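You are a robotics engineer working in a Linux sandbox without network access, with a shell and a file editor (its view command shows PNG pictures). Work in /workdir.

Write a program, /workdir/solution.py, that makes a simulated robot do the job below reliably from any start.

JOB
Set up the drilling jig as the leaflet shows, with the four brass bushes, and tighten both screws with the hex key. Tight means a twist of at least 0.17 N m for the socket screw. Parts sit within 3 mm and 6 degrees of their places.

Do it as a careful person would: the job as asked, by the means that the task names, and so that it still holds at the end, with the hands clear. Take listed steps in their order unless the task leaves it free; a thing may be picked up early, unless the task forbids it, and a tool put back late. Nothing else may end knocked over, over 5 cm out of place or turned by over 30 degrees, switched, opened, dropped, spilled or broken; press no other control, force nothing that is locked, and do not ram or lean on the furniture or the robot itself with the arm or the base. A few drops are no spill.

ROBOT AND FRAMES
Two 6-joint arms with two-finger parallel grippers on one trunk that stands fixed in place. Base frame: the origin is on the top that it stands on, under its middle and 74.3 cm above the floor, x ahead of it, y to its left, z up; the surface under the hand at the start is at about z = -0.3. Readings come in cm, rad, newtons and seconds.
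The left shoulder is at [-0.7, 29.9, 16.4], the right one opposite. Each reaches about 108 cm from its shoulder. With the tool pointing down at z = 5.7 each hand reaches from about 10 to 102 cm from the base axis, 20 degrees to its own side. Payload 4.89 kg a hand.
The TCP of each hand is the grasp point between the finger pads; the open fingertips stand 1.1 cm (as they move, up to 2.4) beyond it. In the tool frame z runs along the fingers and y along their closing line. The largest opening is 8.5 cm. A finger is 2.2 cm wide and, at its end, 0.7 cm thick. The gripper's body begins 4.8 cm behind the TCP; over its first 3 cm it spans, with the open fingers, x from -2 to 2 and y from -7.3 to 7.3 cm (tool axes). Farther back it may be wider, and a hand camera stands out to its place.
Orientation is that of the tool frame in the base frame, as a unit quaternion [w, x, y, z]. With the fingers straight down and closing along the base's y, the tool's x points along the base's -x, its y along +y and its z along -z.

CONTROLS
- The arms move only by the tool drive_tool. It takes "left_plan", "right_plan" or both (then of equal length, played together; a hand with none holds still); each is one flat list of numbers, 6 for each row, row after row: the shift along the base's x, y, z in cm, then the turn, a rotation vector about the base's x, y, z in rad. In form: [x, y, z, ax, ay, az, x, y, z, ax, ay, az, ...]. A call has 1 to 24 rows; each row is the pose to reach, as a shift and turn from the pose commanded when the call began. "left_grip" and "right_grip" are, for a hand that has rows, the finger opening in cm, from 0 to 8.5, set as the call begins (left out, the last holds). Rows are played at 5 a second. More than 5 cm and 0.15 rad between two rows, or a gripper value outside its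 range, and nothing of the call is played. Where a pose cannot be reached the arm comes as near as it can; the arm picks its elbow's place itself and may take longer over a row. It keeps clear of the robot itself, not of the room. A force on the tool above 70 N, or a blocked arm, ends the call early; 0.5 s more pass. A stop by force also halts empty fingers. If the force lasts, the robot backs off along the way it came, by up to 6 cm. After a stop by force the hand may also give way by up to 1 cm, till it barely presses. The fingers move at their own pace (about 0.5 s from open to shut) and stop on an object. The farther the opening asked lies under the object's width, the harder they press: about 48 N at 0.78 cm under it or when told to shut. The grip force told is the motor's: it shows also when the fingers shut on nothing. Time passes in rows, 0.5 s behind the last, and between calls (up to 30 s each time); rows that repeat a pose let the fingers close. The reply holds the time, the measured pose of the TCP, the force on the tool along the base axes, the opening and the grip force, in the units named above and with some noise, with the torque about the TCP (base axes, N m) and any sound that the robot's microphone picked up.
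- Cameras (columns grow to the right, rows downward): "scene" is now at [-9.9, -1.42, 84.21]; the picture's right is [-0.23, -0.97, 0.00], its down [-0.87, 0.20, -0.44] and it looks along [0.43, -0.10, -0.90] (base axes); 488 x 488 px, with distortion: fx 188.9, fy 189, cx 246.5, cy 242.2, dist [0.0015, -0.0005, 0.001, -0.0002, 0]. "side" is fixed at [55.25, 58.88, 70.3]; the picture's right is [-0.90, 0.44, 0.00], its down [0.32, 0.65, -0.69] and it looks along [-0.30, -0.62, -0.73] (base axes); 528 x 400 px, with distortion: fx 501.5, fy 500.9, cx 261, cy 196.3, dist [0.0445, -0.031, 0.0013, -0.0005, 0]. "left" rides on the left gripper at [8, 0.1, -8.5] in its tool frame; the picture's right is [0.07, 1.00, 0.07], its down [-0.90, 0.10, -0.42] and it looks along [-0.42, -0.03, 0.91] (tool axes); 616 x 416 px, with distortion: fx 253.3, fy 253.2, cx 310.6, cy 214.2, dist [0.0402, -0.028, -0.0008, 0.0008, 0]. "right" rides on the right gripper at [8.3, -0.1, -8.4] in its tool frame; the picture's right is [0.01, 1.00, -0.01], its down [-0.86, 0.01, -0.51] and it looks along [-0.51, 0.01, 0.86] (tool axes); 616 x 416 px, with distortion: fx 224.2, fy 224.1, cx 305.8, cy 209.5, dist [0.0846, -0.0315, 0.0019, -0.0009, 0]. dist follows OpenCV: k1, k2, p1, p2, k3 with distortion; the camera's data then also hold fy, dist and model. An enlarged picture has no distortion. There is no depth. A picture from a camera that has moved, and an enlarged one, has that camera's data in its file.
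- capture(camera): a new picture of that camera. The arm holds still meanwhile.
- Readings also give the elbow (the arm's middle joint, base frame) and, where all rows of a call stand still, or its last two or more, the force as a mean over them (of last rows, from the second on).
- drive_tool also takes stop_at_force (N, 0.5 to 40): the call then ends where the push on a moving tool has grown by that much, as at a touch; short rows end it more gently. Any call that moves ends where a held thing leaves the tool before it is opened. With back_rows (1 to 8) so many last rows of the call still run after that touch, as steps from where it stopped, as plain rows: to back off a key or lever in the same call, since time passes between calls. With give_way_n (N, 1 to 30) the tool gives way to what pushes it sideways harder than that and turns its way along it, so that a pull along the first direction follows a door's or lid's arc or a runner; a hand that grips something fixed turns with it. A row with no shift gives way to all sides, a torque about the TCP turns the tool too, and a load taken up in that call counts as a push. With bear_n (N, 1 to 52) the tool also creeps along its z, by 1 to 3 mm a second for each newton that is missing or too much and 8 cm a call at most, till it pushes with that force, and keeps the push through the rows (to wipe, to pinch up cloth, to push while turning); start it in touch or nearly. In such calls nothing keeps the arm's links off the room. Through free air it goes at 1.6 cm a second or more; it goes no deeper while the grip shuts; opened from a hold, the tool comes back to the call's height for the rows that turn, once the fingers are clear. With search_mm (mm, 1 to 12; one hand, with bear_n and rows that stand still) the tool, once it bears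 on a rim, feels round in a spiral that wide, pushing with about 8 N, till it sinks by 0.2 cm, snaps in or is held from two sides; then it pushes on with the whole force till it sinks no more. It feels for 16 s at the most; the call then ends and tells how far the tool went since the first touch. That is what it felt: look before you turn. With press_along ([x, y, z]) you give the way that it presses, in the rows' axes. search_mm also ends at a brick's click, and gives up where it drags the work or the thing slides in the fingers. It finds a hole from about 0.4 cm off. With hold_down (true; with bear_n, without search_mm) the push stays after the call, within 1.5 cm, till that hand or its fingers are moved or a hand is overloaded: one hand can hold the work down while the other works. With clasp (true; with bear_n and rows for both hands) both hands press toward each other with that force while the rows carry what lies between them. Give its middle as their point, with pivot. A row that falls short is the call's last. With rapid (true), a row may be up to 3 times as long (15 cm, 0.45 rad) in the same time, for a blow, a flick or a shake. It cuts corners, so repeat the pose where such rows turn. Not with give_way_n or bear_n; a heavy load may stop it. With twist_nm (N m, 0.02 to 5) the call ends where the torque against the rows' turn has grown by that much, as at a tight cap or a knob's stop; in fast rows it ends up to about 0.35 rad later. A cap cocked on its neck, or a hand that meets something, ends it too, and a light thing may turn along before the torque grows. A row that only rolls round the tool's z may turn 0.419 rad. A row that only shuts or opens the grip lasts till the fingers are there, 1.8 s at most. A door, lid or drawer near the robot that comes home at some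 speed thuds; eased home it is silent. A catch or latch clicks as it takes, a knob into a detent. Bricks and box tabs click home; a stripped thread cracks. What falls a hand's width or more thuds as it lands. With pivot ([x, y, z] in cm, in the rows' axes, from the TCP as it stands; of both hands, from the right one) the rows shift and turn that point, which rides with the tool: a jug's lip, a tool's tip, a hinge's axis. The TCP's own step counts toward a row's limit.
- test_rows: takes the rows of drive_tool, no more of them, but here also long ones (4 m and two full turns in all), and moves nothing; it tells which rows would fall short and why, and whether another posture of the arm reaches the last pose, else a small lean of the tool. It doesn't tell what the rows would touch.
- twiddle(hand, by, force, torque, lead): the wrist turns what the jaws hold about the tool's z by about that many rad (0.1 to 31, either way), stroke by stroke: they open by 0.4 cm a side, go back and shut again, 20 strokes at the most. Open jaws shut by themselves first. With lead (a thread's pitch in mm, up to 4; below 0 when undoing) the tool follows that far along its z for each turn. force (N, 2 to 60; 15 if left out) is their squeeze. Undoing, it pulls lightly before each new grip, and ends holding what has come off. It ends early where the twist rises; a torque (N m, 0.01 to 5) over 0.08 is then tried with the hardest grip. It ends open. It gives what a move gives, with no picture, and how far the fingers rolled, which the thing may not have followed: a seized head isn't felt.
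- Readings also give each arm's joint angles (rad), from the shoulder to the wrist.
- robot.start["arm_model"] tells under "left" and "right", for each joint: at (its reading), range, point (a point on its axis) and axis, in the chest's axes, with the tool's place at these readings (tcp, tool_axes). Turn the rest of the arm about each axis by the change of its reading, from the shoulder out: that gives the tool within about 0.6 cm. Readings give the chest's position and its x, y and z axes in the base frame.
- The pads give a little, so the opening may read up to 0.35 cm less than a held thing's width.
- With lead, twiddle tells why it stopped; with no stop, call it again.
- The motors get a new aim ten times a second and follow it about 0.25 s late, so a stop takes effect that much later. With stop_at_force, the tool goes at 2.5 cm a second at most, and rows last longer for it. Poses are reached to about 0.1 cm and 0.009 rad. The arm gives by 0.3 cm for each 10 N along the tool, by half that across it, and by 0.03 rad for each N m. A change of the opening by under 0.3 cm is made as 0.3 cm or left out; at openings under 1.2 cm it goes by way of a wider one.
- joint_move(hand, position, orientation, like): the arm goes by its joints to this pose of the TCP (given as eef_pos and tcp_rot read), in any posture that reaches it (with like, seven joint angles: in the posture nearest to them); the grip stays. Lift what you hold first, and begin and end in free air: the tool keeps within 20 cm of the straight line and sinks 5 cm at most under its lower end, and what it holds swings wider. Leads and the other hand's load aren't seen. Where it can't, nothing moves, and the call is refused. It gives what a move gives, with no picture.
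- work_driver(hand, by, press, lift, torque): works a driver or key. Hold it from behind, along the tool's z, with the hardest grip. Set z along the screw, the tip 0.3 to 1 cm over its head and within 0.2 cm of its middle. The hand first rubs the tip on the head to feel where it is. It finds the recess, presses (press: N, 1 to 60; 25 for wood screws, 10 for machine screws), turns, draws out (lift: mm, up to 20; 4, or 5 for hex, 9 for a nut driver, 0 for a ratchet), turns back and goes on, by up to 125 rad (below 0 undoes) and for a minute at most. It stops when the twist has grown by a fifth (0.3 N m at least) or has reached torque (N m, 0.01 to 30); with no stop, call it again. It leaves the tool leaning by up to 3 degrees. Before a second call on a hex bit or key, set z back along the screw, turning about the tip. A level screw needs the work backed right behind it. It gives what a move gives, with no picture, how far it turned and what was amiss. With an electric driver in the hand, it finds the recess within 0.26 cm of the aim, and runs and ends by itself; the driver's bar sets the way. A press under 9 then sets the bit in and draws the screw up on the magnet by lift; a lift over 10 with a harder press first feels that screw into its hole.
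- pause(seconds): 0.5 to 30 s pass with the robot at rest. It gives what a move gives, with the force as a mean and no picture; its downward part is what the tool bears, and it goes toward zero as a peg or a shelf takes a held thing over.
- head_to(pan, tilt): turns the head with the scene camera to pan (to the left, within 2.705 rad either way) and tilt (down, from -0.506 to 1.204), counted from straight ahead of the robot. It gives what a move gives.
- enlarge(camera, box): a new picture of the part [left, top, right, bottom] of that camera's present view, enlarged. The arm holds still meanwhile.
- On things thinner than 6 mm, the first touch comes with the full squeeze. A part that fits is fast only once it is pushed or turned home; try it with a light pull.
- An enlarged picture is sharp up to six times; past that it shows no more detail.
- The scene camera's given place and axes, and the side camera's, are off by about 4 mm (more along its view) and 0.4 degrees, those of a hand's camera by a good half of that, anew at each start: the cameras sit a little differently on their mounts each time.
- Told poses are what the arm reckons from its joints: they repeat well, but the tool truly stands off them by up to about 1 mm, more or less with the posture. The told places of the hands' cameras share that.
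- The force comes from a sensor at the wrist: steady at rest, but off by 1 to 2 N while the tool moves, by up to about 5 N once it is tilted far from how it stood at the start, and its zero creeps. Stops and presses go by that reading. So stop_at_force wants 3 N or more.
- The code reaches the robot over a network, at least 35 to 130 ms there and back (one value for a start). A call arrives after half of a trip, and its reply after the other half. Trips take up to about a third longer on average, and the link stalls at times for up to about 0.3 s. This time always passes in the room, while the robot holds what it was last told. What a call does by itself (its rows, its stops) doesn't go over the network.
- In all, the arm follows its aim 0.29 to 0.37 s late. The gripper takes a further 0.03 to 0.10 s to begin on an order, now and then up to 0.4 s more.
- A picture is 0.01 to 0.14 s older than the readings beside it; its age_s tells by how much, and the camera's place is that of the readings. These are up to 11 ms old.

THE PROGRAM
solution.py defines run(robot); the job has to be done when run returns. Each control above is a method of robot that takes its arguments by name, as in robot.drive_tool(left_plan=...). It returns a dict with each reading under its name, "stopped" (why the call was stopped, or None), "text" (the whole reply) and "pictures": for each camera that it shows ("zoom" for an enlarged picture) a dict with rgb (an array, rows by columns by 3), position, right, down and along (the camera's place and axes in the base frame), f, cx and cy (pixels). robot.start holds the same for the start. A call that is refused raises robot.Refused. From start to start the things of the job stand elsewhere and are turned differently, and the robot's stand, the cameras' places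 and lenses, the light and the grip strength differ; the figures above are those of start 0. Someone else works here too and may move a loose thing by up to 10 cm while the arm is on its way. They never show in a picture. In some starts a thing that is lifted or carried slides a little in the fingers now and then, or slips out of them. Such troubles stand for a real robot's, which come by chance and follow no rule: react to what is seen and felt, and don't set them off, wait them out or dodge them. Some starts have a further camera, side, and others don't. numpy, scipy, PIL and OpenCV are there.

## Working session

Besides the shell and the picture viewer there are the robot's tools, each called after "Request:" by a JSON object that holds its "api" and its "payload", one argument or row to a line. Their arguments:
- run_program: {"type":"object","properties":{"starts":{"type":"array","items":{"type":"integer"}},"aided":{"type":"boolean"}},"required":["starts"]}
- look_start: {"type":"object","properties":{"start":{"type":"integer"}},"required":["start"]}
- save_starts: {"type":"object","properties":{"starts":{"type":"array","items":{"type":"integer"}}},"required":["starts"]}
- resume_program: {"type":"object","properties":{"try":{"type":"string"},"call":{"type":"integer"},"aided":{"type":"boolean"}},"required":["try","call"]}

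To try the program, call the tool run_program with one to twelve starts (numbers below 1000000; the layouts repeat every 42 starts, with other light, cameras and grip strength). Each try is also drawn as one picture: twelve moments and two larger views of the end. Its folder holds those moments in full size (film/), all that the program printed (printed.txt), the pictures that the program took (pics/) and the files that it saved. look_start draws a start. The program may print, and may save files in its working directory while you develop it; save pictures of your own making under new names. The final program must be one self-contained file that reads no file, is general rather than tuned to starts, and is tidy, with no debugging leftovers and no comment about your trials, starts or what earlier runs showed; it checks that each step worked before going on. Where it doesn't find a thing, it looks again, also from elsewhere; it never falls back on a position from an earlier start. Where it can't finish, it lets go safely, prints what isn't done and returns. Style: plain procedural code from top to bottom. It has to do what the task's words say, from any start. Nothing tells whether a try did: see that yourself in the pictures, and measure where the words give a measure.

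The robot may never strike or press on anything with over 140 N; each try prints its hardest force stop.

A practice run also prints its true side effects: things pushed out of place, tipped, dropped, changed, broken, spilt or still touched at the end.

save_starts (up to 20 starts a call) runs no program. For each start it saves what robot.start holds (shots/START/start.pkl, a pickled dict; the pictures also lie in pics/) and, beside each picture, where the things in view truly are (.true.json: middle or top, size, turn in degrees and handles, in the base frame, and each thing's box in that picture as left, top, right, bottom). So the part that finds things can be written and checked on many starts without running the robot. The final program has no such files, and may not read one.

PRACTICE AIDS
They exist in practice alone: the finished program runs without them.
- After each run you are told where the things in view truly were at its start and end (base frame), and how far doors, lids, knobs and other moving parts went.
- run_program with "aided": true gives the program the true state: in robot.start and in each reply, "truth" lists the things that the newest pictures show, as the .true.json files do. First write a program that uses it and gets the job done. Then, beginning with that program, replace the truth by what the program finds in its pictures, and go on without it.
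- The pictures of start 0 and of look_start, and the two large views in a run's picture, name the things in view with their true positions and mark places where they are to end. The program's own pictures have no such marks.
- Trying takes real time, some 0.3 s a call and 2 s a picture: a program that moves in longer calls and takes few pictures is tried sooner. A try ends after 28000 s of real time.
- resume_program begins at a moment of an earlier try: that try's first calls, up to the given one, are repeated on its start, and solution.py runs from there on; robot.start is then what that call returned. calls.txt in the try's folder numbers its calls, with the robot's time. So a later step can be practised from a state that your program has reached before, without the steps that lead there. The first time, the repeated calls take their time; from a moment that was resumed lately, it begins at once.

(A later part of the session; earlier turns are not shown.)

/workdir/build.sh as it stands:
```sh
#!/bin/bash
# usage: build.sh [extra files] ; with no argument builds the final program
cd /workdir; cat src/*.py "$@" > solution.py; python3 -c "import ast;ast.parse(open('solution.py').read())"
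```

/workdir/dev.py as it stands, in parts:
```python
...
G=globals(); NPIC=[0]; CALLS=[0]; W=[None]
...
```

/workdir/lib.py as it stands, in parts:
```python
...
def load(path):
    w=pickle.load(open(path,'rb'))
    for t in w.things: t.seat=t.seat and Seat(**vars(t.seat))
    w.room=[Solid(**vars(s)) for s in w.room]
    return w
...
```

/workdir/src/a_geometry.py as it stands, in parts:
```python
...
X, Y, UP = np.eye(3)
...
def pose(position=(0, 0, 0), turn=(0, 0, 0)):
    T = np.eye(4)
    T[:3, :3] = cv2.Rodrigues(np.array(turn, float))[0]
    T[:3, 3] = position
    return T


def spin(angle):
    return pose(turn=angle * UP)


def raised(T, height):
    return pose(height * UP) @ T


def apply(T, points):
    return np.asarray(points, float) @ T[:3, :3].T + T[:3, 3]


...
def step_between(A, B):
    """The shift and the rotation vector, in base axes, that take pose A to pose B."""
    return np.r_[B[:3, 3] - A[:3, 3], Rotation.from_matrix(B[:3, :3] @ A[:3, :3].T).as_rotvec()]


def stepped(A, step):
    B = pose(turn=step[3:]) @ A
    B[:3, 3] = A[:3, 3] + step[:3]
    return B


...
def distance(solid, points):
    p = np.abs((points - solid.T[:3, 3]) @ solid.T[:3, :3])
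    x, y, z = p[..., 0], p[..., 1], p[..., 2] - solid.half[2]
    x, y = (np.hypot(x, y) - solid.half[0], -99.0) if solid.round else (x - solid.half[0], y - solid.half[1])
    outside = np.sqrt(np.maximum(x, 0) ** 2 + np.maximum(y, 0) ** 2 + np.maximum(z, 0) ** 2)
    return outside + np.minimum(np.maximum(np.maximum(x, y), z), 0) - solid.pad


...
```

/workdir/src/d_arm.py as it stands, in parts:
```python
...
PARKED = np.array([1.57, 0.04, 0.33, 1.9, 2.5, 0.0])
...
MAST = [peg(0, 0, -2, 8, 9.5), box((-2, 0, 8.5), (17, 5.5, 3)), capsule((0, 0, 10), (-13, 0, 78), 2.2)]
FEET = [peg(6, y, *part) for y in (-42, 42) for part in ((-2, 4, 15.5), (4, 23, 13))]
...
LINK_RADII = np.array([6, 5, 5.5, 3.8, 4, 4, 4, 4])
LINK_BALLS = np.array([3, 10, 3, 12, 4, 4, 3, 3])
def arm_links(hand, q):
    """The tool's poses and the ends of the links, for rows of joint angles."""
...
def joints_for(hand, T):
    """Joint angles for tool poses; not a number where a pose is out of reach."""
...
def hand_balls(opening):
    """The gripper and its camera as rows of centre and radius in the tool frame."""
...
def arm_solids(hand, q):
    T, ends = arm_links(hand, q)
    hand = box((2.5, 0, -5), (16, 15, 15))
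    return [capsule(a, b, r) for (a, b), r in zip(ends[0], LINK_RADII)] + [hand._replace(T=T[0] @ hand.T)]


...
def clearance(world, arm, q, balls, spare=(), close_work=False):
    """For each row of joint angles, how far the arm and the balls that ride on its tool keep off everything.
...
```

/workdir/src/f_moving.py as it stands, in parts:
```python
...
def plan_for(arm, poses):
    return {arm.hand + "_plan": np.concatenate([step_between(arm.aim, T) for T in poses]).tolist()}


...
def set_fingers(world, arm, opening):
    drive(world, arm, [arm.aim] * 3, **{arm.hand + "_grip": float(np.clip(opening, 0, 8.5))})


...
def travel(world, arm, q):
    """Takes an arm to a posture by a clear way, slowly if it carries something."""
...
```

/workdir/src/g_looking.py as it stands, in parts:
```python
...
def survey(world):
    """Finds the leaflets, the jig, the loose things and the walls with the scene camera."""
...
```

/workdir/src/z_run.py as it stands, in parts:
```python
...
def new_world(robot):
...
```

```bash
cd /workdir && cat > t.py <<'E'
from lib import *
import re
D=[]
for o,P,text in pickle.load(open('runs/038_start2/probe.pkl','rb')):
    m=re.search(r'\(row (\d+): (.*?); short by ([\d.]+)',text)
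    if not m or int(m[1])<3: print(text[-90:]); continue
    k=int(m[1])-1; a=max(1-float(m[3])/.714,0); D.append((o,stepped(P[k-1],a*step_between(P[k-1],P[k]))))
pickle.dump(D,open('probe2.pkl','wb'))
R={}
for o,T in D:
    b=hand_balls(o); b=np.vstack([b,[(0,0,z,4) for z in (-9.2,-12.7,-16.2)]]); c=apply(T,b[:,:3]); G=np.array([distance(s,c)-b[:,3] for s in MAST]); i,j=np.unravel_index(G.argmin(),G.shape)
    R.setdefault((int(i),float(b[j,3]),round(b[j,2])),[]).append(round(float(G.min()),1))
for k in sorted(R): print(k,sorted(R[k]))
E
python3 t.py
```

```text
houlder); short by 7.7 cm and 0.244 rad; no clear posture reaches the last pose from here)
houlder); short by 8.8 cm and 0.262 rad; no clear posture reaches the last pose from here)
oulder); short by 24.8 cm and 2.147 rad; no clear posture reaches the last pose from here)
oulder); short by 14.9 cm and 1.641 rad; no clear posture reaches the last pose from here)
oulder); short by 15.6 cm and 2.251 rad; no clear posture reaches the last pose from here)
oulder); short by 14.6 cm and 1.763 rad; no clear posture reaches the last pose from here)
oulder); short by 17.2 cm and 2.251 rad; no clear posture reaches the last pose from here)
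houlder); short by 8.0 cm and 0.262 rad; no clear posture reaches the last pose from here)
oulder); short by 13.4 cm and 1.641 rad; no clear posture reaches the last pose from here)
oulder); short by 13.7 cm and 2.164 rad; no clear posture reaches the last pose from here)
houlder); short by 12.7 cm and 1.78 rad; no clear posture reaches the last pose from here)
oulder); short by 12.7 cm and 0.401 rad; no clear posture reaches the last pose from here)
oulder); short by 13.0 cm and 1.815 rad; no clear posture reaches the last pose from here)
oulder); short by 14.4 cm and 1.745 rad; no clear posture reaches the last pose from here)
oulder); short by 22.7 cm and 2.059 rad; no clear posture reaches the last pose from here)
oulder); short by 20.0 cm and 2.234 rad; no clear posture reaches the last pose from here)
oulder); short by 16.1 cm and 1.658 rad; no clear posture reaches the last pose from here)
houlder); short by 7.8 cm and 0.314 rad; no clear posture reaches the last pose from here)
(0, 0.1, 1) [-0.7, -0.6, -0.5, -0.2, -0.0, 0.2, 0.3, 0.6]
(0, 0.1, 2) [-1.7, -1.4, -1.4, -1.4, -1.4, -1.4, -1.3, -1.3, -1.3, -1.3, -1.3, -1.3, -1.3, -1.3, -1.3, -1.3, -1.3, -1.3, -1.3, -1.2, -1.2, -1.2, -1.2, -1.2, -1.1, -1.1, -1.1, -1.1, -1.1, -1.1, -1.1, -1.0, -1.0, -1.0, -1.0, -1.0, -1.0, -1.0, -1.0, -1.0, -0.9, -0.9, -0.9, -0.8, -0.8, -0.8, -0.8, -0.7, -0.7, -0.6]
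(0, 0.72, 2) [-0.9, -0.9, -0.8, -0.8, -0.8, -0.8, -0.8, -0.8, -0.8, -0.8, -0.7, -0.7, -0.7, -0.7, -0.7, -0.7, -0.7, -0.7, -0.7, -0.7]
(0, 1.6, -3) [0.3]
(0, 2.5, -6) [-0.7, 0.0]
(1, 2.5, -8) [-2.3, -2.0, -1.5, -0.8]
(1, 2.5, -6) [-2.6, -2.6, -2.5, -2.3, -2.3, -2.2, -2.1, -1.7, -1.7, -1.5, -1.4, -1.4, -1.3, -1.2, -1.2, -0.8, -0.8, -0.7, -0.6, -0.5, -0.2, -0.2]
(1, 4.0, -9) [-1.4, -1.1, -1.0, -0.5, -0.2]
(2, 2.8, -10) [-2.6, -2.4, -2.4, -2.2, -2.0, -1.9, -1.9, -1.9, -1.4, -0.8]
```

```bash
cd /workdir && cat > exp/e22.py <<'E'
def run2(robot):
    w=new_world(robot); survey(w)
    arm=w.arms[1]; out=[]; R=np.random.default_rng(1); e=SimpleNamespace(things=[],room=[],floor=-9)
    opening=3.0; set_fingers(w,arm,opening)
    for c,mid in (((6,-42,0),1.2),((6,-42,0),0.3),((6,42,0),-0.8)):
      n=0; c=np.array(c,float)
      while n<40:
        az=mid+R.uniform(-.7,.7); d=np.array([np.cos(az),np.sin(az),0]); la=az+R.uniform(-1,1); lean=R.uniform(0,0.9)
        T=pose(turn=lean*np.cross(UP,[np.cos(la),np.sin(la),0]))@pose(turn=np.pi*Y)@spin(R.uniform(-3.1,3.1))
        P=[pose(c+r*d+2*UP)@T for r in np.linspace(22,7,22)]; P=[raised(P[0],22)]+P
        q=joints_for('right',P)
        if np.isnan(q).any() or clearance(w,arm,q[:1],hand_balls(opening)).min()<3 or clearance(e,arm,q[1:2],hand_balls(opening)).min()<0: continue
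        try: travel(w,arm,q[0])
        except Trouble: continue
        out.append((opening,P,robot.test_rows(**plan_for(arm,P))['text'])); n+=1
    pickle.dump(out,open('probe.pkl','wb'))
E
./build.sh dev.py exp/e22.py
```

```text
(no output)
```

Request:
{"api": "run_program", "payload": {
  "starts": [2],
  "aided": true
}}

```text
start 2: the program ran to its end; ended at 600 s after 439 calls; force stops 0; side effects: none; picture: runs/039_start2/film.png
truly, at the start (base frame, cm): jig fence middle [34.3, -18.4, 0.4], turned -96.0 degrees; side stop middle [18.2, -29.1, 0.5], turned -150.0 degrees; bush plate middle [19.7, -7.7, 0.3], turned 16.0 degrees; brass bush middle [13.3, -65.1, 4.0], turned 1.0 degrees; brass bush middle [13.0, -69.3, 4.0], turned -48.0 degrees; brass bush middle [12.7, -73.6, 4.0], turned 49.0 degrees; brass bush middle [12.4, -77.8, 4.0], turned -102.0 degrees; socket screw middle [21.7, -40.0, 0.2], turned -147.0 degrees; socket screw middle [44.8, -56.8, 0.2], turned 109.0 degrees; hex key middle [25.3, -69.2, 6.0], turned -94.0 degrees; black bush middle [18.3, -69.7, 4.0], turned -94.0 degrees; bush holder middle [18.7, -71.9, 1.8], turned -94.0 degrees; black bush middle [18.6, -65.5, 4.0], turned -94.0 degrees; cabinet leg middle [32.3, 14.0, 5.0], turned -88.0 degrees; cabinet leg middle [23.8, 13.7, 5.0], turned -88.0 degrees; cabinet leg middle [32.0, 22.5, 5.0], turned -88.0 degrees
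truly, at the end (base frame, cm): jig fence middle [34.3, -18.4, 0.4], turned -96.0 degrees; side stop middle [18.2, -29.1, 0.5], turned -150.0 degrees; bush plate middle [19.7, -7.7, 0.3], turned 16.0 degrees; brass bush middle [13.3, -65.1, 4.0], turned 1.0 degrees; brass bush middle [13.0, -69.3, 4.0], turned -48.0 degrees; brass bush middle [12.7, -73.6, 4.0], turned 49.0 degrees; brass bush middle [12.4, -77.8, 4.0], turned -102.0 degrees; socket screw middle [21.7, -40.0, 0.2], turned -147.0 degrees; socket screw middle [44.8, -56.8, 0.2], turned 109.0 degrees; cabinet leg middle [23.5, 22.2, 5.0], turned -88.0 degrees; cabinet leg middle [23.8, 13.7, 5.0], turned -88.0 degrees; cabinet leg middle [32.0, 22.5, 5.0], turned -88.0 degrees; cabinet leg middle [32.3, 14.0, 5.0], turned -88.0 degrees; leg holder middle [27.9, 18.1, 1.5], turned -88.0 degrees
```

```bash
cd /workdir && cat > t.py <<'E'
from lib import *
import re
D=[]
for o,P,text in pickle.load(open('runs/039_start2/probe.pkl','rb')):
    m=re.search(r'\(row (\d+): (.*?); short by ([\d.]+)',text)
    if not m or int(m[1])<3: print(text[-60:]); continue
    k=int(m[1])-1; a=max(1-float(m[3])/.714,0); D.append((o,stepped(P[k-1],a*step_between(P[k-1],P[k])),m[2][-22:]))
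R={}
for o,T,t in D:
    b=hand_balls(o); q=joints_for('right',T); _,ends=arm_links('right',q)
    links=np.concatenate([np.linspace(ends[0,k,0],ends[0,k,1],n) for k,n in enumerate(LINK_BALLS)])
    c=np.vstack([links,apply(T,b[:,:3])]); r=np.r_[np.repeat(LINK_RADII,LINK_BALLS),b[:,3]]; link=np.repeat(np.arange(9),[*LINK_BALLS,len(b)])
    S=FEET+arm_solids('left',PARKED)[:2]+arm_solids('right',q[0])[:2]
    G=np.array([np.where(link>=4,distance(s,c)-r,9) for s in S]); i,j=np.unravel_index(G.argmin(),G.shape)
    R.setdefault((t,int(i),int(link[j]),float(r[j])),[]).append(round(float(G.min()),1))
for k in sorted(R): print(k,len(R[k]),sorted(R[k])[-6:])
E
python3 t.py
```

```text
(" meet the robot's body", 0, 8, 0.1) 63 [1.6, 1.6, 1.7, 1.9, 1.9, 2.0]
(" meet the robot's body", 0, 8, 0.72) 16 [1.9, 1.9, 1.9, 2.0, 2.0, 2.0]
(" meet the robot's body", 2, 8, 0.1) 11 [1.3, 1.6, 1.6, 1.7, 1.8, 1.8]
(" meet the robot's body", 2, 8, 0.72) 3 [0.8, 1.5, 2.7]
(" meet the robot's body", 2, 8, 1.6) 1 [2.3]
(" meet the robot's body", 2, 8, 2.5) 1 [2.2]
(" meet the robot's body", 3, 8, 2.5) 6 [1.9, 2.0, 2.1, 2.3, 2.4, 3.1]
(" meet the robot's body", 3, 8, 2.8) 3 [1.0, 1.7, 2.0]
(" meet the robot's body", 6, 8, 2.8) 1 [0.1]
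('uld meet the other arm', 2, 8, 0.1) 3 [1.8, 2.1, 2.1]
('uld meet the other arm', 3, 7, 4.0) 2 [2.3, 2.7]
('uld meet the other arm', 3, 8, 2.8) 10 [-0.3, -0.3, -0.3, -0.2, -0.0, 0.3]
```

```bash
cd /workdir && ls && wc -l src/*.py && cat build.sh sm.sh lg.sh && cat src/a_geometry.py src/b_shapes.py
```

```text
build.sh
dev.py
ds.py
ed.py
exp
floor.py
kt.py
lg.sh
lib.py
mos.py
pics
probe2.pkl
runs
shots
sm.sh
solution.py
src
start0
survey.py
survey2.py
t.py
t2.py
t3.py
t4.py
topmaps.py
  101 src/a_geometry.py
  119 src/b_shapes.py
  199 src/c_vision.py
  178 src/d_arm.py
  165 src/e_finding.py
  105 src/f_moving.py
  219 src/g_looking.py
  158 src/h_grasps.py
  209 src/i_handling.py
  196 src/z_run.py
 1649 total
#!/bin/bash
# usage: build.sh [extra files] ; with no argument builds the final program
cd /workdir; cat src/*.py "$@" > solution.py; python3 -c "import ast;ast.parse(open('solution.py').read())"
#!/bin/bash
for d in /workdir/runs/$1*; do echo "# $(basename $d)"; grep -a "^\[[0-9]*\] \(TROUBLE\|==\|Traceback\)\|work_driver\|left the tool.*F \[" $d/log.txt | sed "s/ *\* work_driver.*} t [0-9.]*/ WD/; s/{'turned': \([-0-9.]*\).*/\1/; s/the twist has grown/TIGHT/; s/the bit has found no recess/NOREC/; s/ *\* drive_tool.*left the tool.*/ SLIP/; s/stopped in row.*hand)://; s/== //; s/install //; s/TROUBLE/!/" | cut -c1-60 | tr -d '[' | tr ']\n' ':;' | sed 's/  */ /g' | cut -c1-1100; echo; done
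#!/bin/bash
# lg.sh run from to [pattern-to-drop]
awk -F'[][]' -v a=$2 -v b=$3 '/^\[/{k=($2>=a&&$2<=b)} k' /workdir/runs/$1/log.txt | grep -v "colour\|stock" | grep -v "${4:-@@@}" | sed "s/{'hand.*0.3}//; s/stopped in row//; s/drive_tool//; s/'stop_at_force': //; s/  */ /g" | cut -c1-${W:-170}
"""Sets up the drilling jig: fence, side stop, bush plate, two screws (tightened), four brass bushes.

Lengths are in cm and angles in rad; poses are 4 x 4 matrices in the base frame. Things are found by
matching the edges of small solid models to the pictures, and the same models keep the arms clear.
"""
import contextlib
import functools
import itertools
from collections import namedtuple
from types import SimpleNamespace

import cv2
import numpy as np
from numpy.linalg import inv, norm
from scipy.sparse.csgraph import dijkstra
from scipy.spatial.transform import Rotation

X, Y, UP = np.eye(3)
HANDS = ("left", "right")


# ---------------------------------------------------------------- poses and solids

def pose(position=(0, 0, 0), turn=(0, 0, 0)):
    T = np.eye(4)
    T[:3, :3] = cv2.Rodrigues(np.array(turn, float))[0]
    T[:3, 3] = position
    return T


def spin(angle):
    return pose(turn=angle * UP)


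def raised(T, height):
    return pose(height * UP) @ T


def apply(T, points):
    return np.asarray(points, float) @ T[:3, :3].T + T[:3, 3]


def unit(v):
    return v / np.maximum(norm(v, axis=-1, keepdims=True), 1e-9)


def step_between(A, B):
    """The shift and the rotation vector, in base axes, that take pose A to pose B."""
    return np.r_[B[:3, 3] - A[:3, 3], Rotation.from_matrix(B[:3, :3] @ A[:3, :3].T).as_rotvec()]


def stepped(A, step):
    B = pose(turn=step[3:]) @ A
    B[:3, 3] = A[:3, 3] + step[:3]
    return B


# A box, or a cylinder along its z, grown on all sides by pad.
Solid = namedtuple("Solid", "T half round pad")


def box(centre, size, turn=(0, 0, 0), rounding=0.0):
    return Solid(pose(centre, turn), np.array(size) / 2 - rounding, False, rounding)


def peg(x, y, low, high, width):
    return Solid(pose((x, y, (low + high) / 2)), np.array([width, width, high - low]) / 2, True, 0.0)


def capsule(a, b, radius):
    a, b = np.array(a, float), np.array(b, float)
    along = unit(b - a)
    T = pose((a + b) / 2, unit(np.cross(UP, along)) * np.arccos(np.clip(along[2], -1, 1)))
    return Solid(T, norm(b - a) / 2 * UP, True, radius)


def distance(solid, points):
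    p = np.abs((points - solid.T[:3, 3]) @ solid.T[:3, :3])
    x, y, z = p[..., 0], p[..., 1], p[..., 2] - solid.half[2]
    x, y = (np.hypot(x, y) - solid.half[0], -99.0) if solid.round else (x - solid.half[0], y - solid.half[1])
    outside = np.sqrt(np.maximum(x, 0) ** 2 + np.maximum(y, 0) ** 2 + np.maximum(z, 0) ** 2)
    return outside + np.minimum(np.maximum(np.maximum(x, y), z), 0) - solid.pad


def hidden(points, eye, solids, grow=0.0):
    """Tells for each point whether a solid stands between it and the eye."""
    out = np.zeros(len(points), bool)
    for solid in solids:
        half = solid.half + solid.pad * (np.array([1, 1, 0.6]) if solid.round else 0.6) + grow
        e = (eye - solid.T[:3, 3]) @ solid.T[:3, :3]
        d = (points - eye) @ solid.T[:3, :3] + 1e-9
        first, second = (-half - e) / d, (half - e) / d
        enter, leave = np.minimum(first, second).max(1), np.maximum(first, second).min(1)
        if solid.round:
            a, b = (d[:, :2] ** 2).sum(1), d[:, :2] @ e[:2]
            root = np.sqrt(np.maximum(b * b - a * (e[:2] @ e[:2] - half[0] ** 2), 0))
            enter, leave = np.maximum(enter, (-b - root) / a), np.minimum(leave, (root - b) / a)
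        out |= np.maximum(enter, 0) < np.minimum(leave, 1)
    return out


# ---------------------------------------------------------------- the things, at their nominal size

# holes: (x, y, z, width) of each rim. turns: how often the look repeats in one turn about the thing's z.
# step: the grain of a search for it. bulk: further solids that are in the way but are not looked for.
Shape = namedtuple("Shape", "solids holes turns step bulk", defaults=[[]])

# Where a thing belongs: its place in the frame of the support, and how far it slides down to get there.
Seat = namedtuple("Seat", "support place depth")

PIN_X, SCREW_X, PIN_Y, JIG_TOP = 6.6, 2.2, 4.22, 0.9
STOP_X, STOP_Y = -8.0, -3.27
PLATE_PIN_Y = 1.2
PLATE_SEATS = [(x, -1.7) for x in (-2.95, 2.95, -5.65, 5.65)]
HOLDER_SEATS = [(x, y) for y in (-5.5, -0.5) for x in (-6, -2, 2, 6)]
KEY_SEAT = (-3.0, 6.0)
ROW = [(-PIN_X, 0.87), (-SCREW_X, 0.91), (SCREW_X, 0.91), (PIN_X, 0.87)]
SHAPES = {
    "jig": Shape([box((0, 0, 0), (22, 13.4, 2 * JIG_TOP))]
                 + [peg(x, PIN_Y, JIG_TOP, JIG_TOP + 3.0, 0.8) for x in (-PIN_X, PIN_X)]
                 + [peg(STOP_X, STOP_Y + y, JIG_TOP, JIG_TOP + 1.4, 0.6) for y in (-1.5, 1.5)],
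                 [(x, PIN_Y, JIG_TOP, 0.92) for x in (-SCREW_X, SCREW_X)], 1, 0.4, [box((0, 0, -0.45), (25.6, 2.4, 0.9))]),
    "fence": Shape([box((0, 0, 0), (20, 3.2, 1.4))], [(x, 0, z, d) for x, d in ROW for z in (-0.7, 0.7)], 2, 0.3),
    "stop": Shape([box((0, 0, 0), (2.2, 5.6, 1.6))], [(0, y, z, 0.73) for y in (-1.5, 1.5) for z in (-0.8, 0.8)], 2, 0.25),
    "plate": Shape([box((0, 0, 0), (15.6, 5.6, 1.2))],
                   [(x, PLATE_PIN_Y, 0.6, d) for x, d in ROW] + [(x, y, 0.6, 1.08) for x, y in PLATE_SEATS], 1, 0.3),
    "screw": Shape([peg(0, 0, 1.3, 2.0, 1.29), peg(0, 0, -1.95, 1.3, 0.78)], [(0, 0, -2.1, 0.52), (0, 0, 2.1, 0.72), (0, 0, 2.1, 1.14)], 1, 0.15),
    "bush": Shape([peg(0, 0, -0.05, 1.03, 1.6), peg(0, 0, -1.05, -0.05, 1.0)], [(0, 0, 1.15, 1.4), (0, 0, 1.15, 0.5), (0, 0, -1.15, 0.4)], 1, 0.15),
    "key": Shape([box((0, 0, 4.5), (7.2, 1.98, 2.2), rounding=0.45), peg(0, 0, 2.2, 3.6, 1.2), peg(0, 0, -5.6, 2.2, 0.69)], [], 2, 0.25),
    "holder": Shape([box((0, 0, 0), (16, 16, 4))], [(x, y, 2, 1.0) for x, y in HOLDER_SEATS] + [(*KEY_SEAT, 2, 0.87)], 1, 0.4),
    "leaflet": Shape([box((0, -2.2, 12.8), (40, 0.1, 28.3), (-0.49, 0, 0))], [], 1, 0.8,
                     [box((0, -2.2, 12.8), (41.6, 1.2, 30), (-0.49, 0, 0)), box((0, 6, 9), (41.6, 7, 18)), box((0, 0, 0), (41, 19, 0.2))]),
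}
SHAPES["other bush"] = SHAPES["bush"]

# For a kind of thing and a kind of support: the places, and their depth.
SEATS = {
    ("fence", "jig"): ([(0, PIN_Y, JIG_TOP + 0.7)], 3.0),
    ("stop", "jig"): ([(STOP_X, STOP_Y, JIG_TOP + 0.8)], 1.4),
    ("plate", "jig"): ([(0, PIN_Y - PLATE_PIN_Y, JIG_TOP + 2.0)], 1.6),
    ("screw", "plate"): ([(x, PLATE_PIN_Y, -0.3) for x in (-SCREW_X, SCREW_X)], 3.0),
    ("bush", "plate"): ([(x, y, 0.65) for x, y in PLATE_SEATS], 1.1),
    ("bush", "holder"): ([(x, y, 2.05) for x, y in HOLDER_SEATS], 1.1),
    ("key", "holder"): ([(*KEY_SEAT, 4.0)], 3.6),
    ("key", "plate"): ([(x, PLATE_PIN_Y, 6.9) for x in (-SCREW_X, SCREW_X)], 0.6),
}


def new_thing(kind, T, scale):
    return SimpleNamespace(identity=object(), kind=kind, T=T, scale=scale, seat=None)


def solids_of(thing):
    out = []
    for solid in SHAPES[thing.kind].solids + SHAPES[thing.kind].bulk:
        T = solid.T.copy()
        T[:3, 3] *= thing.scale
        out.append(solid._replace(T=thing.T @ T, half=solid.half * thing.scale, pad=solid.pad * thing.scale))
    return out


def solids_around(world, *spare):
    return [solid for thing in world.things if thing not in spare for solid in solids_of(thing)]


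def seats_on(support, kind):
    places, depth = SEATS.get((kind, support.kind), ([], 0))
    return [Seat(support, place, depth) for place in places]


def occupant(world, seat):
    return next((thing for thing in world.things if thing.seat == seat), None)


def seat_pose(seat):
    return seat.support.T @ pose(seat.support.scale * np.array(seat.place))


def outline(thing, eye, spacing):
    """Points and directions, in the thing's own frame at nominal size, along the edges that the eye sees."""
    shape = SHAPES[thing.kind]
    eye = apply(inv(thing.T), eye) / thing.scale
    points, directions = [], []

    def edge(a, b):
        count = int(np.clip(norm(b - a) / spacing, 2, 40))
        points.append(np.linspace(a, b, count + 2)[1:-1])
        directions.append(np.tile(unit(b - a), (count, 1)))

    def rim(centre, radius):
        a = np.linspace(0, 2 * np.pi, int(np.clip(2 * np.pi * radius / spacing, 12, 32)), endpoint=False)
        ring = np.c_[np.cos(a), np.sin(a), 0 * a]
        points.append(centre + radius * ring)
        directions.append(np.cross(UP, ring))

    for solid in shape.solids:
        centre, half = solid.T[:3, 3], solid.half
        if solid.round:
            rim(centre - half * UP, half[0])
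            rim(centre + half * UP, half[0])
            to_eye = (eye - centre) * [1, 1, 0]
            sine = min(half[0] / max(norm(to_eye), 1e-6), 1)
            for side in (-1, 1):
                out = half[0] * (sine * unit(to_eye) + side * np.sqrt(1 - sine ** 2) * np.cross(UP, unit(to_eye)))
                edge(centre + out - half * UP, centre + out + half * UP)
        else:
            for axis, a, b in itertools.product(range(3), (-1, 1), (-1, 1)):
                corners = np.roll([[-1, a, b], [1, a, b]], axis, 1)
                grazed = unit(np.cross(np.eye(3)[axis], apply(inv(solid.T), eye) - corners[0] * (half + 0.7 * solid.pad)))
                grazed *= np.sign(grazed @ corners[0])
                if not solid.pad or (grazed * corners[0]).min() > -1e-6:
                    edge(*apply(solid.T, corners * half + solid.pad * grazed))
    for *centre, width in shape.holes:
        rim(np.array(centre), width / 2)
    points, directions = np.vstack(points), np.vstack(directions)
    keep = ~hidden(points, eye, shape.solids, -0.004)
    keep &= norm(np.cross(directions, unit(points - eye)), axis=1) > 0.3
    return points[keep], directions[keep]
```

```bash
cd /workdir && cat src/c_vision.py src/d_arm.py
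```

```text
# ---------------------------------------------------------------- pictures

def camera_pose(picture):
    T = pose(picture["position"])
    T[:3, :3] = Rotation.from_matrix(np.c_[picture["right"], picture["down"], picture["along"]]).as_matrix()
    return T


def new_view(picture, correction=np.eye(4), screens=()):
    """A picture with its camera's pose, its colour gradients and the parts of the robot that may hide things."""
    T = camera_pose(picture) @ correction
    tone = cv2.GaussianBlur(np.log(picture["rgb"].astype("f4") + 40), (0, 0), 0.9)
    slopes = [cv2.Sobel(tone, -1, *order, scale=1 / 8) for order in ((1, 0), (0, 1))]
    grain = float(np.median(norm(slopes[0], axis=2)))
    return SimpleNamespace(lens=picture, rgb=picture["rgb"], tone=tone, slopes=slopes, faint=0.004 + 2 * grain,
                           T=T, eye=T[:3, 3], screens=list(screens))


def project(lens, T, points):
    p = (np.asarray(points, float) - T[:3, 3]) @ T[:3, :3]
    depth = np.maximum(p[..., 2], 1e-3)
    x, y = p[..., 0] / depth, p[..., 1] / depth
    k1, k2, p1, p2, _ = lens.get("dist", np.zeros(5))
    r = np.minimum(x * x + y * y, 3)
    gain = 1 + k1 * r + k2 * r * r
    u = lens["cx"] + lens["f"] * (x * gain + 2 * p1 * x * y + p2 * (r + 2 * x * x))
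    v = lens["cy"] + lens.get("fy", lens["f"]) * (y * gain + p1 * (r + 2 * y * y) + 2 * p2 * x * y)
    return np.clip(np.stack([u, v], -1), -1e4, 1e4)


def sample(image, pixels):
    flat = pixels.reshape(-1, pixels.shape[-2], 2).astype("f4")
    return cv2.remap(image, flat, None, cv2.INTER_LINEAR, borderMode=cv2.BORDER_REPLICATE).reshape(pixels.shape[:-1] + image.shape[2:])


def in_frame(lens, pixels):
    return np.all((pixels > 3) & (pixels < np.array(lens["rgb"].shape[1::-1]) - 4), -1)


def in_sight(view, points, screens=(), grow=0.0):
    return in_frame(view.lens, project(view.lens, view.T, points)) & ~hidden(points, view.eye, view.screens + list(screens), grow)


def pixel_size(view, point):
    return max((point - view.eye) @ view.T[:3, 2], 5) / view.lens["f"]


def nearest_edges(view, pixels, normals, reach):
    """For each pixel, how far along its normal the likeliest edge lies, and how clear it is (0 to 1)."""
    offsets = np.arange(-np.ceil(reach) - 1, np.ceil(reach) + 1.1, 0.5)
    along = pixels[:, None] + offsets[:, None] * normals[:, None]
    gx, gy = (sample(slope, along) for slope in view.slopes)
    nx, ny = normals[:, 0, None, None], normals[:, 1, None, None]
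    across, askew = norm(gx * nx + gy * ny, axis=2), norm(gx * ny - gy * nx, axis=2)
    middle, before, after = across[:, 2:-2], across[:, :-4], across[:, 4:]
    peak = (middle >= across[:, 1:-3]) & (middle >= across[:, 3:-1]) & (middle > view.faint) & (middle > 1.3 * askew[:, 2:-2])
    strength = peak * middle / (middle + 2 * view.faint)
    best = np.arange(len(pixels)), np.argmax(strength * np.exp(-0.7 * (offsets[2:-2] / reach) ** 2), 1)
    bend = np.maximum(2 * middle[best] - before[best] - after[best], 1e-6)
    return offsets[2:-2][best[1]] + np.clip((after[best] - before[best]) / (2 * bend), -0.5, 0.5), strength[best]


def fit(thing, views, play, screens=(), frame=None, reach=0.35, size_play=0.0, mount_play=0.0):
    """Moves a model till its edges lie on those of the pictures.

    play: the expected error of the pose, as three shifts and three turns in frame (default: base axes at
    the thing). The result also tells the share of its edges that were found, and, with mount_play, the
    correction for the camera's mount.
    """
    frame = pose(thing.T[:3, 3]) if frame is None else frame
    local = inv(frame) @ thing.T
    spread = np.r_[play, size_play, mount_play * np.array([0.25, 0.25, 0.4, 0.005, 0.005, 0.005])]
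    free = np.flatnonzero(spread)
    x = np.zeros(13)

    def state(x):
        d = x * spread
        return frame @ pose(d[:3], d[3:6]) @ local, thing.scale * (1 + d[6]), pose(d[7:10], d[10:])

    def pixels(x, view, points):
        T, scale, mount = state(x)
        return project(view.lens, view.T @ mount, apply(T, points * scale))

    found = new_thing(thing.kind, thing.T, thing.scale)
    found.match, found.seen, found.mount, found.screens = 0.0, 0.0, np.eye(4), screens
    for share in (1, 1, 0.6, 0.35, 0.2, 0.1, 0.1):
        slopes, errors, weights, widths, total = [], [], [], [], 0
        for view in views:
            size = pixel_size(view, found.T[:3, 3])
            points, directions = outline(found, view.eye, max(3 * size, 0.08))
            total += len(points)
            keep = in_sight(view, apply(found.T, points * found.scale), screens)
            if keep.sum() < 8:
                continue
            points, directions = points[keep], directions[keep]
            at = pixels(x, view, points)
            normals = unit(pixels(x, view, points + 0.01 * directions) - at)[:, ::-1] * [1, -1]
            width = max(share * reach / size, 2.5)
            offsets, strength = nearest_edges(view, at, normals, width)
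            slopes.append(np.stack([((pixels(x + 0.01 * np.eye(13)[k], view, points) - at) * normals).sum(1) * 100 for k in free], 1))
            errors.append(offsets)
            weights.append(strength)
            widths.append(np.full(len(at), width))
        if not slopes:
            return found
        J, error, weight, width = np.vstack(slopes), *map(np.concatenate, (errors, weights, widths))
        change = np.zeros(len(free))
        for softness in (1, 0.5, 0.3, 0.3):
            w = weight / (1 + ((error - J @ change) / (softness * width)) ** 2) ** 2 / width
            change = np.linalg.solve(J.T @ (w[:, None] * J) + np.eye(len(free)), J.T @ (w * error) - x[free])
        x[free] += change
        found.T, found.scale, found.mount = state(x)
    found.match = float(np.mean((weight > 0) & (np.abs(error - J @ change) < 1.3)))
    found.seen = len(error) / total
    return found


def grid_over(centre, half, step):
    xs, ys = (np.arange(c - h, c + h, step) for c, h in zip(centre, half))
    return np.stack(np.meshgrid(xs, ys, 0.0, indexing="ij"), -1)[:, :, 0]


def likely_places(model, view, centre, half, screens, count, yaws):
    """Slides and turns a model that rests at the origin over part of the table; gives the poses that fit best."""
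    step = SHAPES[model.kind].step
    points, directions = outline(model, 500 * UP, 2.5 * step)
    points, directions = apply(model.T, points * model.scale), directions @ model.T[:3, :3].T
    border = int(norm(points[:, :2], axis=1).max() / step) + 2
    grid = grid_over(centre, np.add(half, border * step), step)
    blur = max(0.4 * step / pixel_size(view, centre), 0.3)
    gx, gy = (cv2.GaussianBlur(slope, (0, 0), blur) * np.hypot(1, blur) for slope in view.slopes)
    field = np.dstack([(gy * gy - gx * gx).sum(2), -2 * (gx * gy).sum(2)]).astype("f4")

    @functools.cache
    def level(height):
        coarse = grid[2::5, 2::5] + height * UP
        visible = in_sight(view, coarse.reshape(-1, 3), screens, 0.3).reshape(coarse.shape[:2])
        pixels = project(view.lens, view.T, grid + height * UP)
        rays = ((pixels - [view.lens["cx"], view.lens["cy"]]) @ [1, 1j] / view.lens["f"]).astype("c8")
        edges = sample(field, pixels).view("c8")[..., 0] + 1e-9
        size = np.sqrt(np.abs(edges))
        return rays, edges / size ** 2, size / (size + 2 * view.faint), cv2.resize(visible.astype("u1"), grid.shape[1::-1]) > 0

    @functools.cache
    def agreement(height, direction):
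        rays, edges, strength, visible = level(height)
        dx, dy, dz = (np.array(direction) @ view.T[:3, :3]).tolist()
        expected = (complex(dx, dy) - dz * rays) ** 2 + 1e-9
        cosine = np.maximum((edges * expected.conj()).real / np.abs(expected), 0)
        found = strength * cosine ** 2
        return np.where(visible, 0.3 * found + 0.7 * cv2.dilate(found, None), 0.15)

    places = []
    rows, columns = np.array(grid.shape[:2]) - 2 * border
    heights = np.round(points[:, 2] / (2 * step)) * 2 * step
    for yaw in yaws:
        score = np.zeros((rows, columns), "f4")
        cells = np.round(apply(spin(yaw), points) / step).astype(int) + border
        for (i, j, _), height, direction in zip(cells, heights, np.round(apply(spin(yaw), directions) * 3.4)):
            score += agreement(height, max(tuple(direction), tuple(-direction)))[i:i + rows, j:j + columns]
        for _ in range(count // 2):
            _, best, _, (j, i) = cv2.minMaxLoc(score)
            places.append((best, yaw, grid[i + border, j + border]))
            cv2.circle(score, (j, i), 8, 0, -1)
    chosen = []
    for _, yaw, place in sorted(places, key=lambda p: -p[0]):
        if all(norm(place - p) > 8 * step or np.cos(yaw - a) < 0.8 for a, p in chosen) and len(chosen) < count:
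            chosen.append((yaw, place))
    return [pose(place, yaw * UP) @ model.T for yaw, place in chosen]


def likely_blobs(model, view, centre, half, screens, count, yaws):
    """Like likely_places, for a screw, whose edges are faint: it has to differ from a plain surface all round it.

    Gives pairs of score and pose.
    """
    step, height = SHAPES[model.kind].step, model.T[2, 3] * UP
    grid, patch = grid_over(centre, np.add(half, 3.6), step) + height, grid_over((0, 0), (3.6, 3.6), step) + height
    tone = cv2.GaussianBlur(view.tone, (0, 0), max(0.4 * step / pixel_size(view, centre), 0.3))
    tone = sample(tone - 0.85 * tone.mean(2, keepdims=True), project(view.lens, view.T, grid))
    tone = np.clip(128 + 200 * (tone - np.median(tone, (0, 1))), 0, 255)
    odd = ((tone - cv2.medianBlur(np.round(tone).astype("u1"), 25)) ** 2).sum(2)
    odd = np.where(in_sight(view, grid.reshape(-1, 3), screens, 0.5).reshape(odd.shape), odd / (odd + 250), 0.3)
    scores = []
    for yaw in yaws:
        points = apply(spin(-yaw), patch)
        gap = np.min([distance(solid, points) for solid in solids_of(model)], 0)
        ring = (gap > 0.35) & (gap < 1.2)
        inside, ends = gap < 0, ring & (norm(np.cross(points - height, model.T[:3, 2]), axis=2) < 0.6)
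        scores.append(cv2.filter2D(odd, -1, inside / inside.sum() - ring / ring.sum() - ends / max(ends.sum(), 1)))
    score, turn = np.max(scores, 0)[22:-22, 22:-22].copy(), np.argmax(scores, 0)
    places = []
    for _ in range(count):
        _, best, _, (j, i) = cv2.minMaxLoc(score)
        places.append((best, pose(grid[i + 22, j + 22] - height, yaws[turn[i + 22, j + 22]] * UP) @ model.T))
        cv2.circle(score, (j, i), 18, -1, -1)
    return places


# ---------------------------------------------------------------- the arms

SHOULDER = np.array([6.0, -42.0, 16.4])
MIRROR = {"right": np.array([1, 1, 1]), "left": np.array([1, -1, 1])}
UPPER_ARM, FOREARM, WRIST_OFFSET, WRIST_LINK, TOOL_LENGTH = 42.5, 39.2, 13.4, 10.0, 24.2
JOINT_LOW = np.array([-2.9, -1.55, 0.25, -1.08, 0.35, -2.98])
JOINT_HIGH = np.array([2.9, 1.85, 2.75, 4.68, 2.65, 2.98])
JOINT_LEVERS = np.array([60, 60, 50, 30, 25, 12])
PARKED = np.array([1.57, 0.04, 0.33, 1.9, 2.5, 0.0])
UPRIGHT = np.array([0, 0, 0.37, 0.37, np.pi / 2, 0])
MAST = [peg(0, 0, -2, 8, 9.5), box((-2, 0, 8.5), (17, 5.5, 3)), capsule((0, 0, 10), (-13, 0, 78), 2.2)]
FEET = [peg(6, y, *part) for y in (-42, 42) for part in ((-2, 4, 15.5), (4, 23, 13))]
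BASE_PLATES = [box((6, y, -0.5), (20, 20, 1)) for y in (-42, 42)]
HEAD = capsule((-13, -4, 84), (-13, 4, 84), 9)
BODY_GAP = 3.5
LINK_RADII = np.array([6, 5, 5.5, 3.8, 4, 4, 4, 4])
LINK_BALLS = np.array([3, 10, 3, 12, 4, 4, 3, 3])


def arm_links(hand, q):
    """The tool's poses and the ends of the links, for rows of joint angles."""
    q = np.atleast_2d(q).T[:, :, None]
    out = np.cos(q[0]) * X + np.sin(q[0]) * Y
    side = np.cross(UP, out)
    pitch = q[1] + q[2] - q[3]
    upper, fore, link, normal = (np.sin(a) * out + np.cos(a) * UP for a in (q[1], q[1] + q[2], pitch + np.pi / 2, pitch))
    z = side * np.cos(q[4]) - normal * np.sin(q[4])
    x = -link * np.cos(q[5]) - np.cross(z, link) * np.sin(q[5])
    elbow = SHOULDER + 0.7 * side + UPPER_ARM * upper
    first = elbow + FOREARM * fore
    second = first + (WRIST_OFFSET - 0.7) * side
    wrist = second + WRIST_LINK * link
    ends = [(SHOULDER + 3.8 * side, SHOULDER + 15.8 * side), (SHOULDER + 13.8 * side, SHOULDER + 13.8 * side + 40 * upper),
            (elbow + 2 * side, elbow + 14 * side), (elbow, first), (first - 2 * side, second),
            (second - link, wrist + link), (wrist - 2 * z, wrist + 6 * z), (wrist + 8 * z, wrist + 15 * z)]
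    x, z, tcp = (v * MIRROR[hand] for v in (x, z, wrist + TOOL_LENGTH * z))
    T = np.tile(np.eye(4), (len(tcp), 1, 1))
    T[:, :3] = np.stack([x, np.cross(z, x), z, tcp], 2)
    return T, np.array(ends).transpose(2, 0, 1, 3) * MIRROR[hand]


def joints_for(hand, T):
    """Joint angles for tool poses; not a number where a pose is out of reach."""
    T = np.reshape(T, (-1, 4, 4))
    x, z, tcp = (T[:, :3, k] * MIRROR[hand] for k in (0, 2, 3))
    wrist = tcp - TOOL_LENGTH * z - SHOULDER
    with np.errstate(invalid="ignore"):
        radial = np.sqrt(wrist[:, 0] ** 2 + wrist[:, 1] ** 2 - WRIST_OFFSET ** 2)
        swing = np.arctan2(wrist[:, 1], wrist[:, 0]) - np.arctan2(WRIST_OFFSET, radial)
        out = np.outer(np.cos(swing), X) + np.outer(np.sin(swing), Y)
        pitch = np.arctan2(-(z * out).sum(1), -z[:, 2])
        link = np.cos(pitch)[:, None] * out - np.outer(np.sin(pitch), UP)
        r, h = radial - WRIST_LINK * np.cos(pitch), wrist[:, 2] + WRIST_LINK * np.sin(pitch)
        bend = np.arccos((r * r + h * h - UPPER_ARM ** 2 - FOREARM ** 2) / (2 * UPPER_ARM * FOREARM))
        lean = np.arctan2(r, h) - np.arctan2(FOREARM * np.sin(bend), UPPER_ARM + FOREARM * np.cos(bend))
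        q = np.stack([swing, lean, bend, (lean + bend - pitch + 1.3) % (2 * np.pi) - 1.3, np.arccos((z * np.cross(UP, out)).sum(1)),
                      np.arctan2(-(x * np.cross(z, link)).sum(1), -(x * link).sum(1))], 1)
    q[~(np.all((q > JOINT_LOW) & (q < JOINT_HIGH), 1) & (radial > 8))] = np.nan
    return q


def fingertip(opening):
    """How far the fingertips stand beyond the TCP."""
    return np.sqrt(5.75 ** 2 - (opening / 2 - 0.55) ** 2) - 3.3


def hand_balls(opening):
    """The gripper and its camera as rows of centre and radius in the tool frame."""
    tip, half = fingertip(opening), opening / 2
    finger = [(x, half + 0.72, tip - 0.75 - z, 0.72) for x in (-0.42, 0.42) for z in (0, 0.8, 1.6, 2.4)]
    finger += [(x, half + y, tip - 0.1, 0.1) for x in (-1.02, 1.02) for y in (0.1, 0.7)]
    finger += [(0, half + 1.3, tip - 4.6, 1.6), (0, half / 2 + 2.6, tip - 7, 2.5), (0, half / 4 + 4.6, -8, 2.5)]
    finger = np.array(finger)
    return np.vstack([finger, finger * [1, -1, 1, 1], [(0, 0, -7.5, 3), (5.5, 0, -11.5, 2), (8.7, 0, -9.5, 2.8)]])


def thing_balls(thing):
    balls = []
    for solid in solids_of(thing):
        half = solid.half + solid.pad
        radius = half[0] if solid.round else half.min()
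        spans = [np.linspace(-h, h, int(1.6 + 1.6 * h / radius)) for h in np.maximum(half - radius, 0)]
        balls += [(*apply(solid.T, p), radius) for p in itertools.product(*spans)]
    return np.array(balls)


def arm_solids(hand, q):
    T, ends = arm_links(hand, q)
    hand = box((2.5, 0, -5), (16, 15, 15))
    return [capsule(a, b, r) for (a, b), r in zip(ends[0], LINK_RADII)] + [hand._replace(T=T[0] @ hand.T)]


def finger_solids(arm):
    tip, half = fingertip(arm.opening), arm.opening / 2
    parts = [part for side in (-1, 1) for part in (box((0, side * (half + 0.75), tip - 2), (2.3, 1.6, 4.1)),
                                                   box((0, side * (half + 1.5), tip - 7), (3.4, 3.6, 6.4)))]
    return [part._replace(T=arm.T @ part.T) for part in parts + [box((0, 0, -9), (4, 15, 8.4))]]


def gaps_to(solids, centres, radii):
    """For rows of balls, the distance of each from the nearest solid (6 at the most)."""
    gaps = np.full(centres.shape[:2], 6.0)
    middle = centres.mean(0)
    spread = norm(centres - middle, axis=2).max(0) + radii + 6
    for solid in solids:
        near = distance(solid, middle) < spread
        if near.any():
            gaps[:, near] = np.minimum(gaps[:, near], distance(solid, centres[:, near]) - radii[near])
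    return gaps


def clearance(world, arm, q, balls, spare=(), close_work=False):
    """For each row of joint angles, how far the arm and the balls that ride on its tool keep off everything.

    The other arm is taken as parked. In close work a small gap at the fingertips counts as a large one.
    """
    result = np.full(len(q), -9.0)
    valid = ~np.isnan(q[:, 0])
    if not valid.any():
        return result
    T, ends = arm_links(arm.hand, q[valid])
    links = np.concatenate([np.linspace(ends[:, k, 0], ends[:, k, 1], n, axis=1) for k, n in enumerate(LINK_BALLS)], 1)
    centres = np.concatenate([links, balls[:, :3] @ T[:, :3, :3].transpose(0, 2, 1) + T[:, None, :3, 3]], 1)
    radii = np.r_[np.repeat(LINK_RADII, LINK_BALLS), balls[:, 3]]
    link = np.repeat(np.arange(9), [*LINK_BALLS, len(balls)])
    outer, large = link >= 3, radii > 1.2
    weight = np.where(close_work & ~large, 6, 1)
    parked = arm_solids(HANDS[arm.hand == "left"], PARKED)
    gaps = [gaps_to(world.room + solids_around(world, arm.held, *spare), centres, radii) * weight,
            (centres[:, :, 2] - radii - world.floor) * weight ** 2,
            3 * (gaps_to(FEET, centres[:, outer], radii[outer]) - BODY_GAP),
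            3 * (gaps_to(MAST + [HEAD] + parked, centres, radii) - BODY_GAP)]
    for near, far, gap in ((link <= 1, large & (link >= 5), 4), (link == 3, large & (link >= 7), 2.5)):
        apart = norm(centres[:, near, None] - centres[:, None, far], axis=3) - radii[near, None] - radii[far]
        gaps.append(3 * (apart.min(1) - gap))
    result[valid] = np.hstack(gaps).min(1)
    return result


def route(world, arm, goal, balls):
    """Joint waypoints from where the arm is to the goal, clear of everything; None if there are none."""
    ends = np.array([arm.q, goal])
    poses = arm_links(arm.hand, ends)[0]
    needed = np.minimum(clearance(world, arm, ends, balls) - 0.2, 2.5)

    def is_clear(a, b):
        q = np.linspace(a, b, int(norm((b - a) * JOINT_LEVERS) / 1.5) + 2)
        from_ends = norm((q[:, None] - ends) * JOINT_LEVERS, axis=2)
        same_posture = np.abs(joints_for(arm.hand, arm_links(arm.hand, q[1:])[0]) - q[1:]).max() < 0.01
        return same_posture and np.all(clearance(world, arm, q, balls) > np.minimum((needed + 0.05 * from_ends).min(1), 2.5))

    if is_clear(*ends):
        return ends
    above = joints_for(arm.hand, [raised(T, h) for T in poses for h in (6, 14, 26, 40)])
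    share = world.random.random((400, 1))
    between = np.nanmean([ends[0], above[3]], 0) * share + np.nanmean([goal, above[7]], 0) * (1 - share)
    upright = [(swing, *UPRIGHT[1:]) for swing in (*ends[:, 0], 0, 0.8)]
    extra = np.vstack([above, upright, *arm.trail[-12:], np.clip(between + world.random.normal(0, 0.4, (400, 6)), JOINT_LOW + 0.05, JOINT_HIGH - 0.05)])
    nodes = np.vstack([ends, extra[clearance(world, arm, extra, balls) > min(needed.min() + 1, 2.5)][:80]])
    cost = norm((nodes[:, None] - nodes) * JOINT_LEVERS, axis=2) ** 1.2 + 40
    checked = set()
    for _ in range(400):
        length, following = dijkstra(cost, indices=1, return_predecessors=True)
        if np.isinf(length[0]):
            break
        path = [0]
        while path[-1] != 1:
            a, b = path[-1], following[path[-1]]
            if (a, b) not in checked and not is_clear(nodes[a], nodes[b]):
                cost[a, b] = cost[b, a] = np.inf
                break
            checked.add((a, b))
            path.append(b)
        else:
            return nodes[path]
    return None
```

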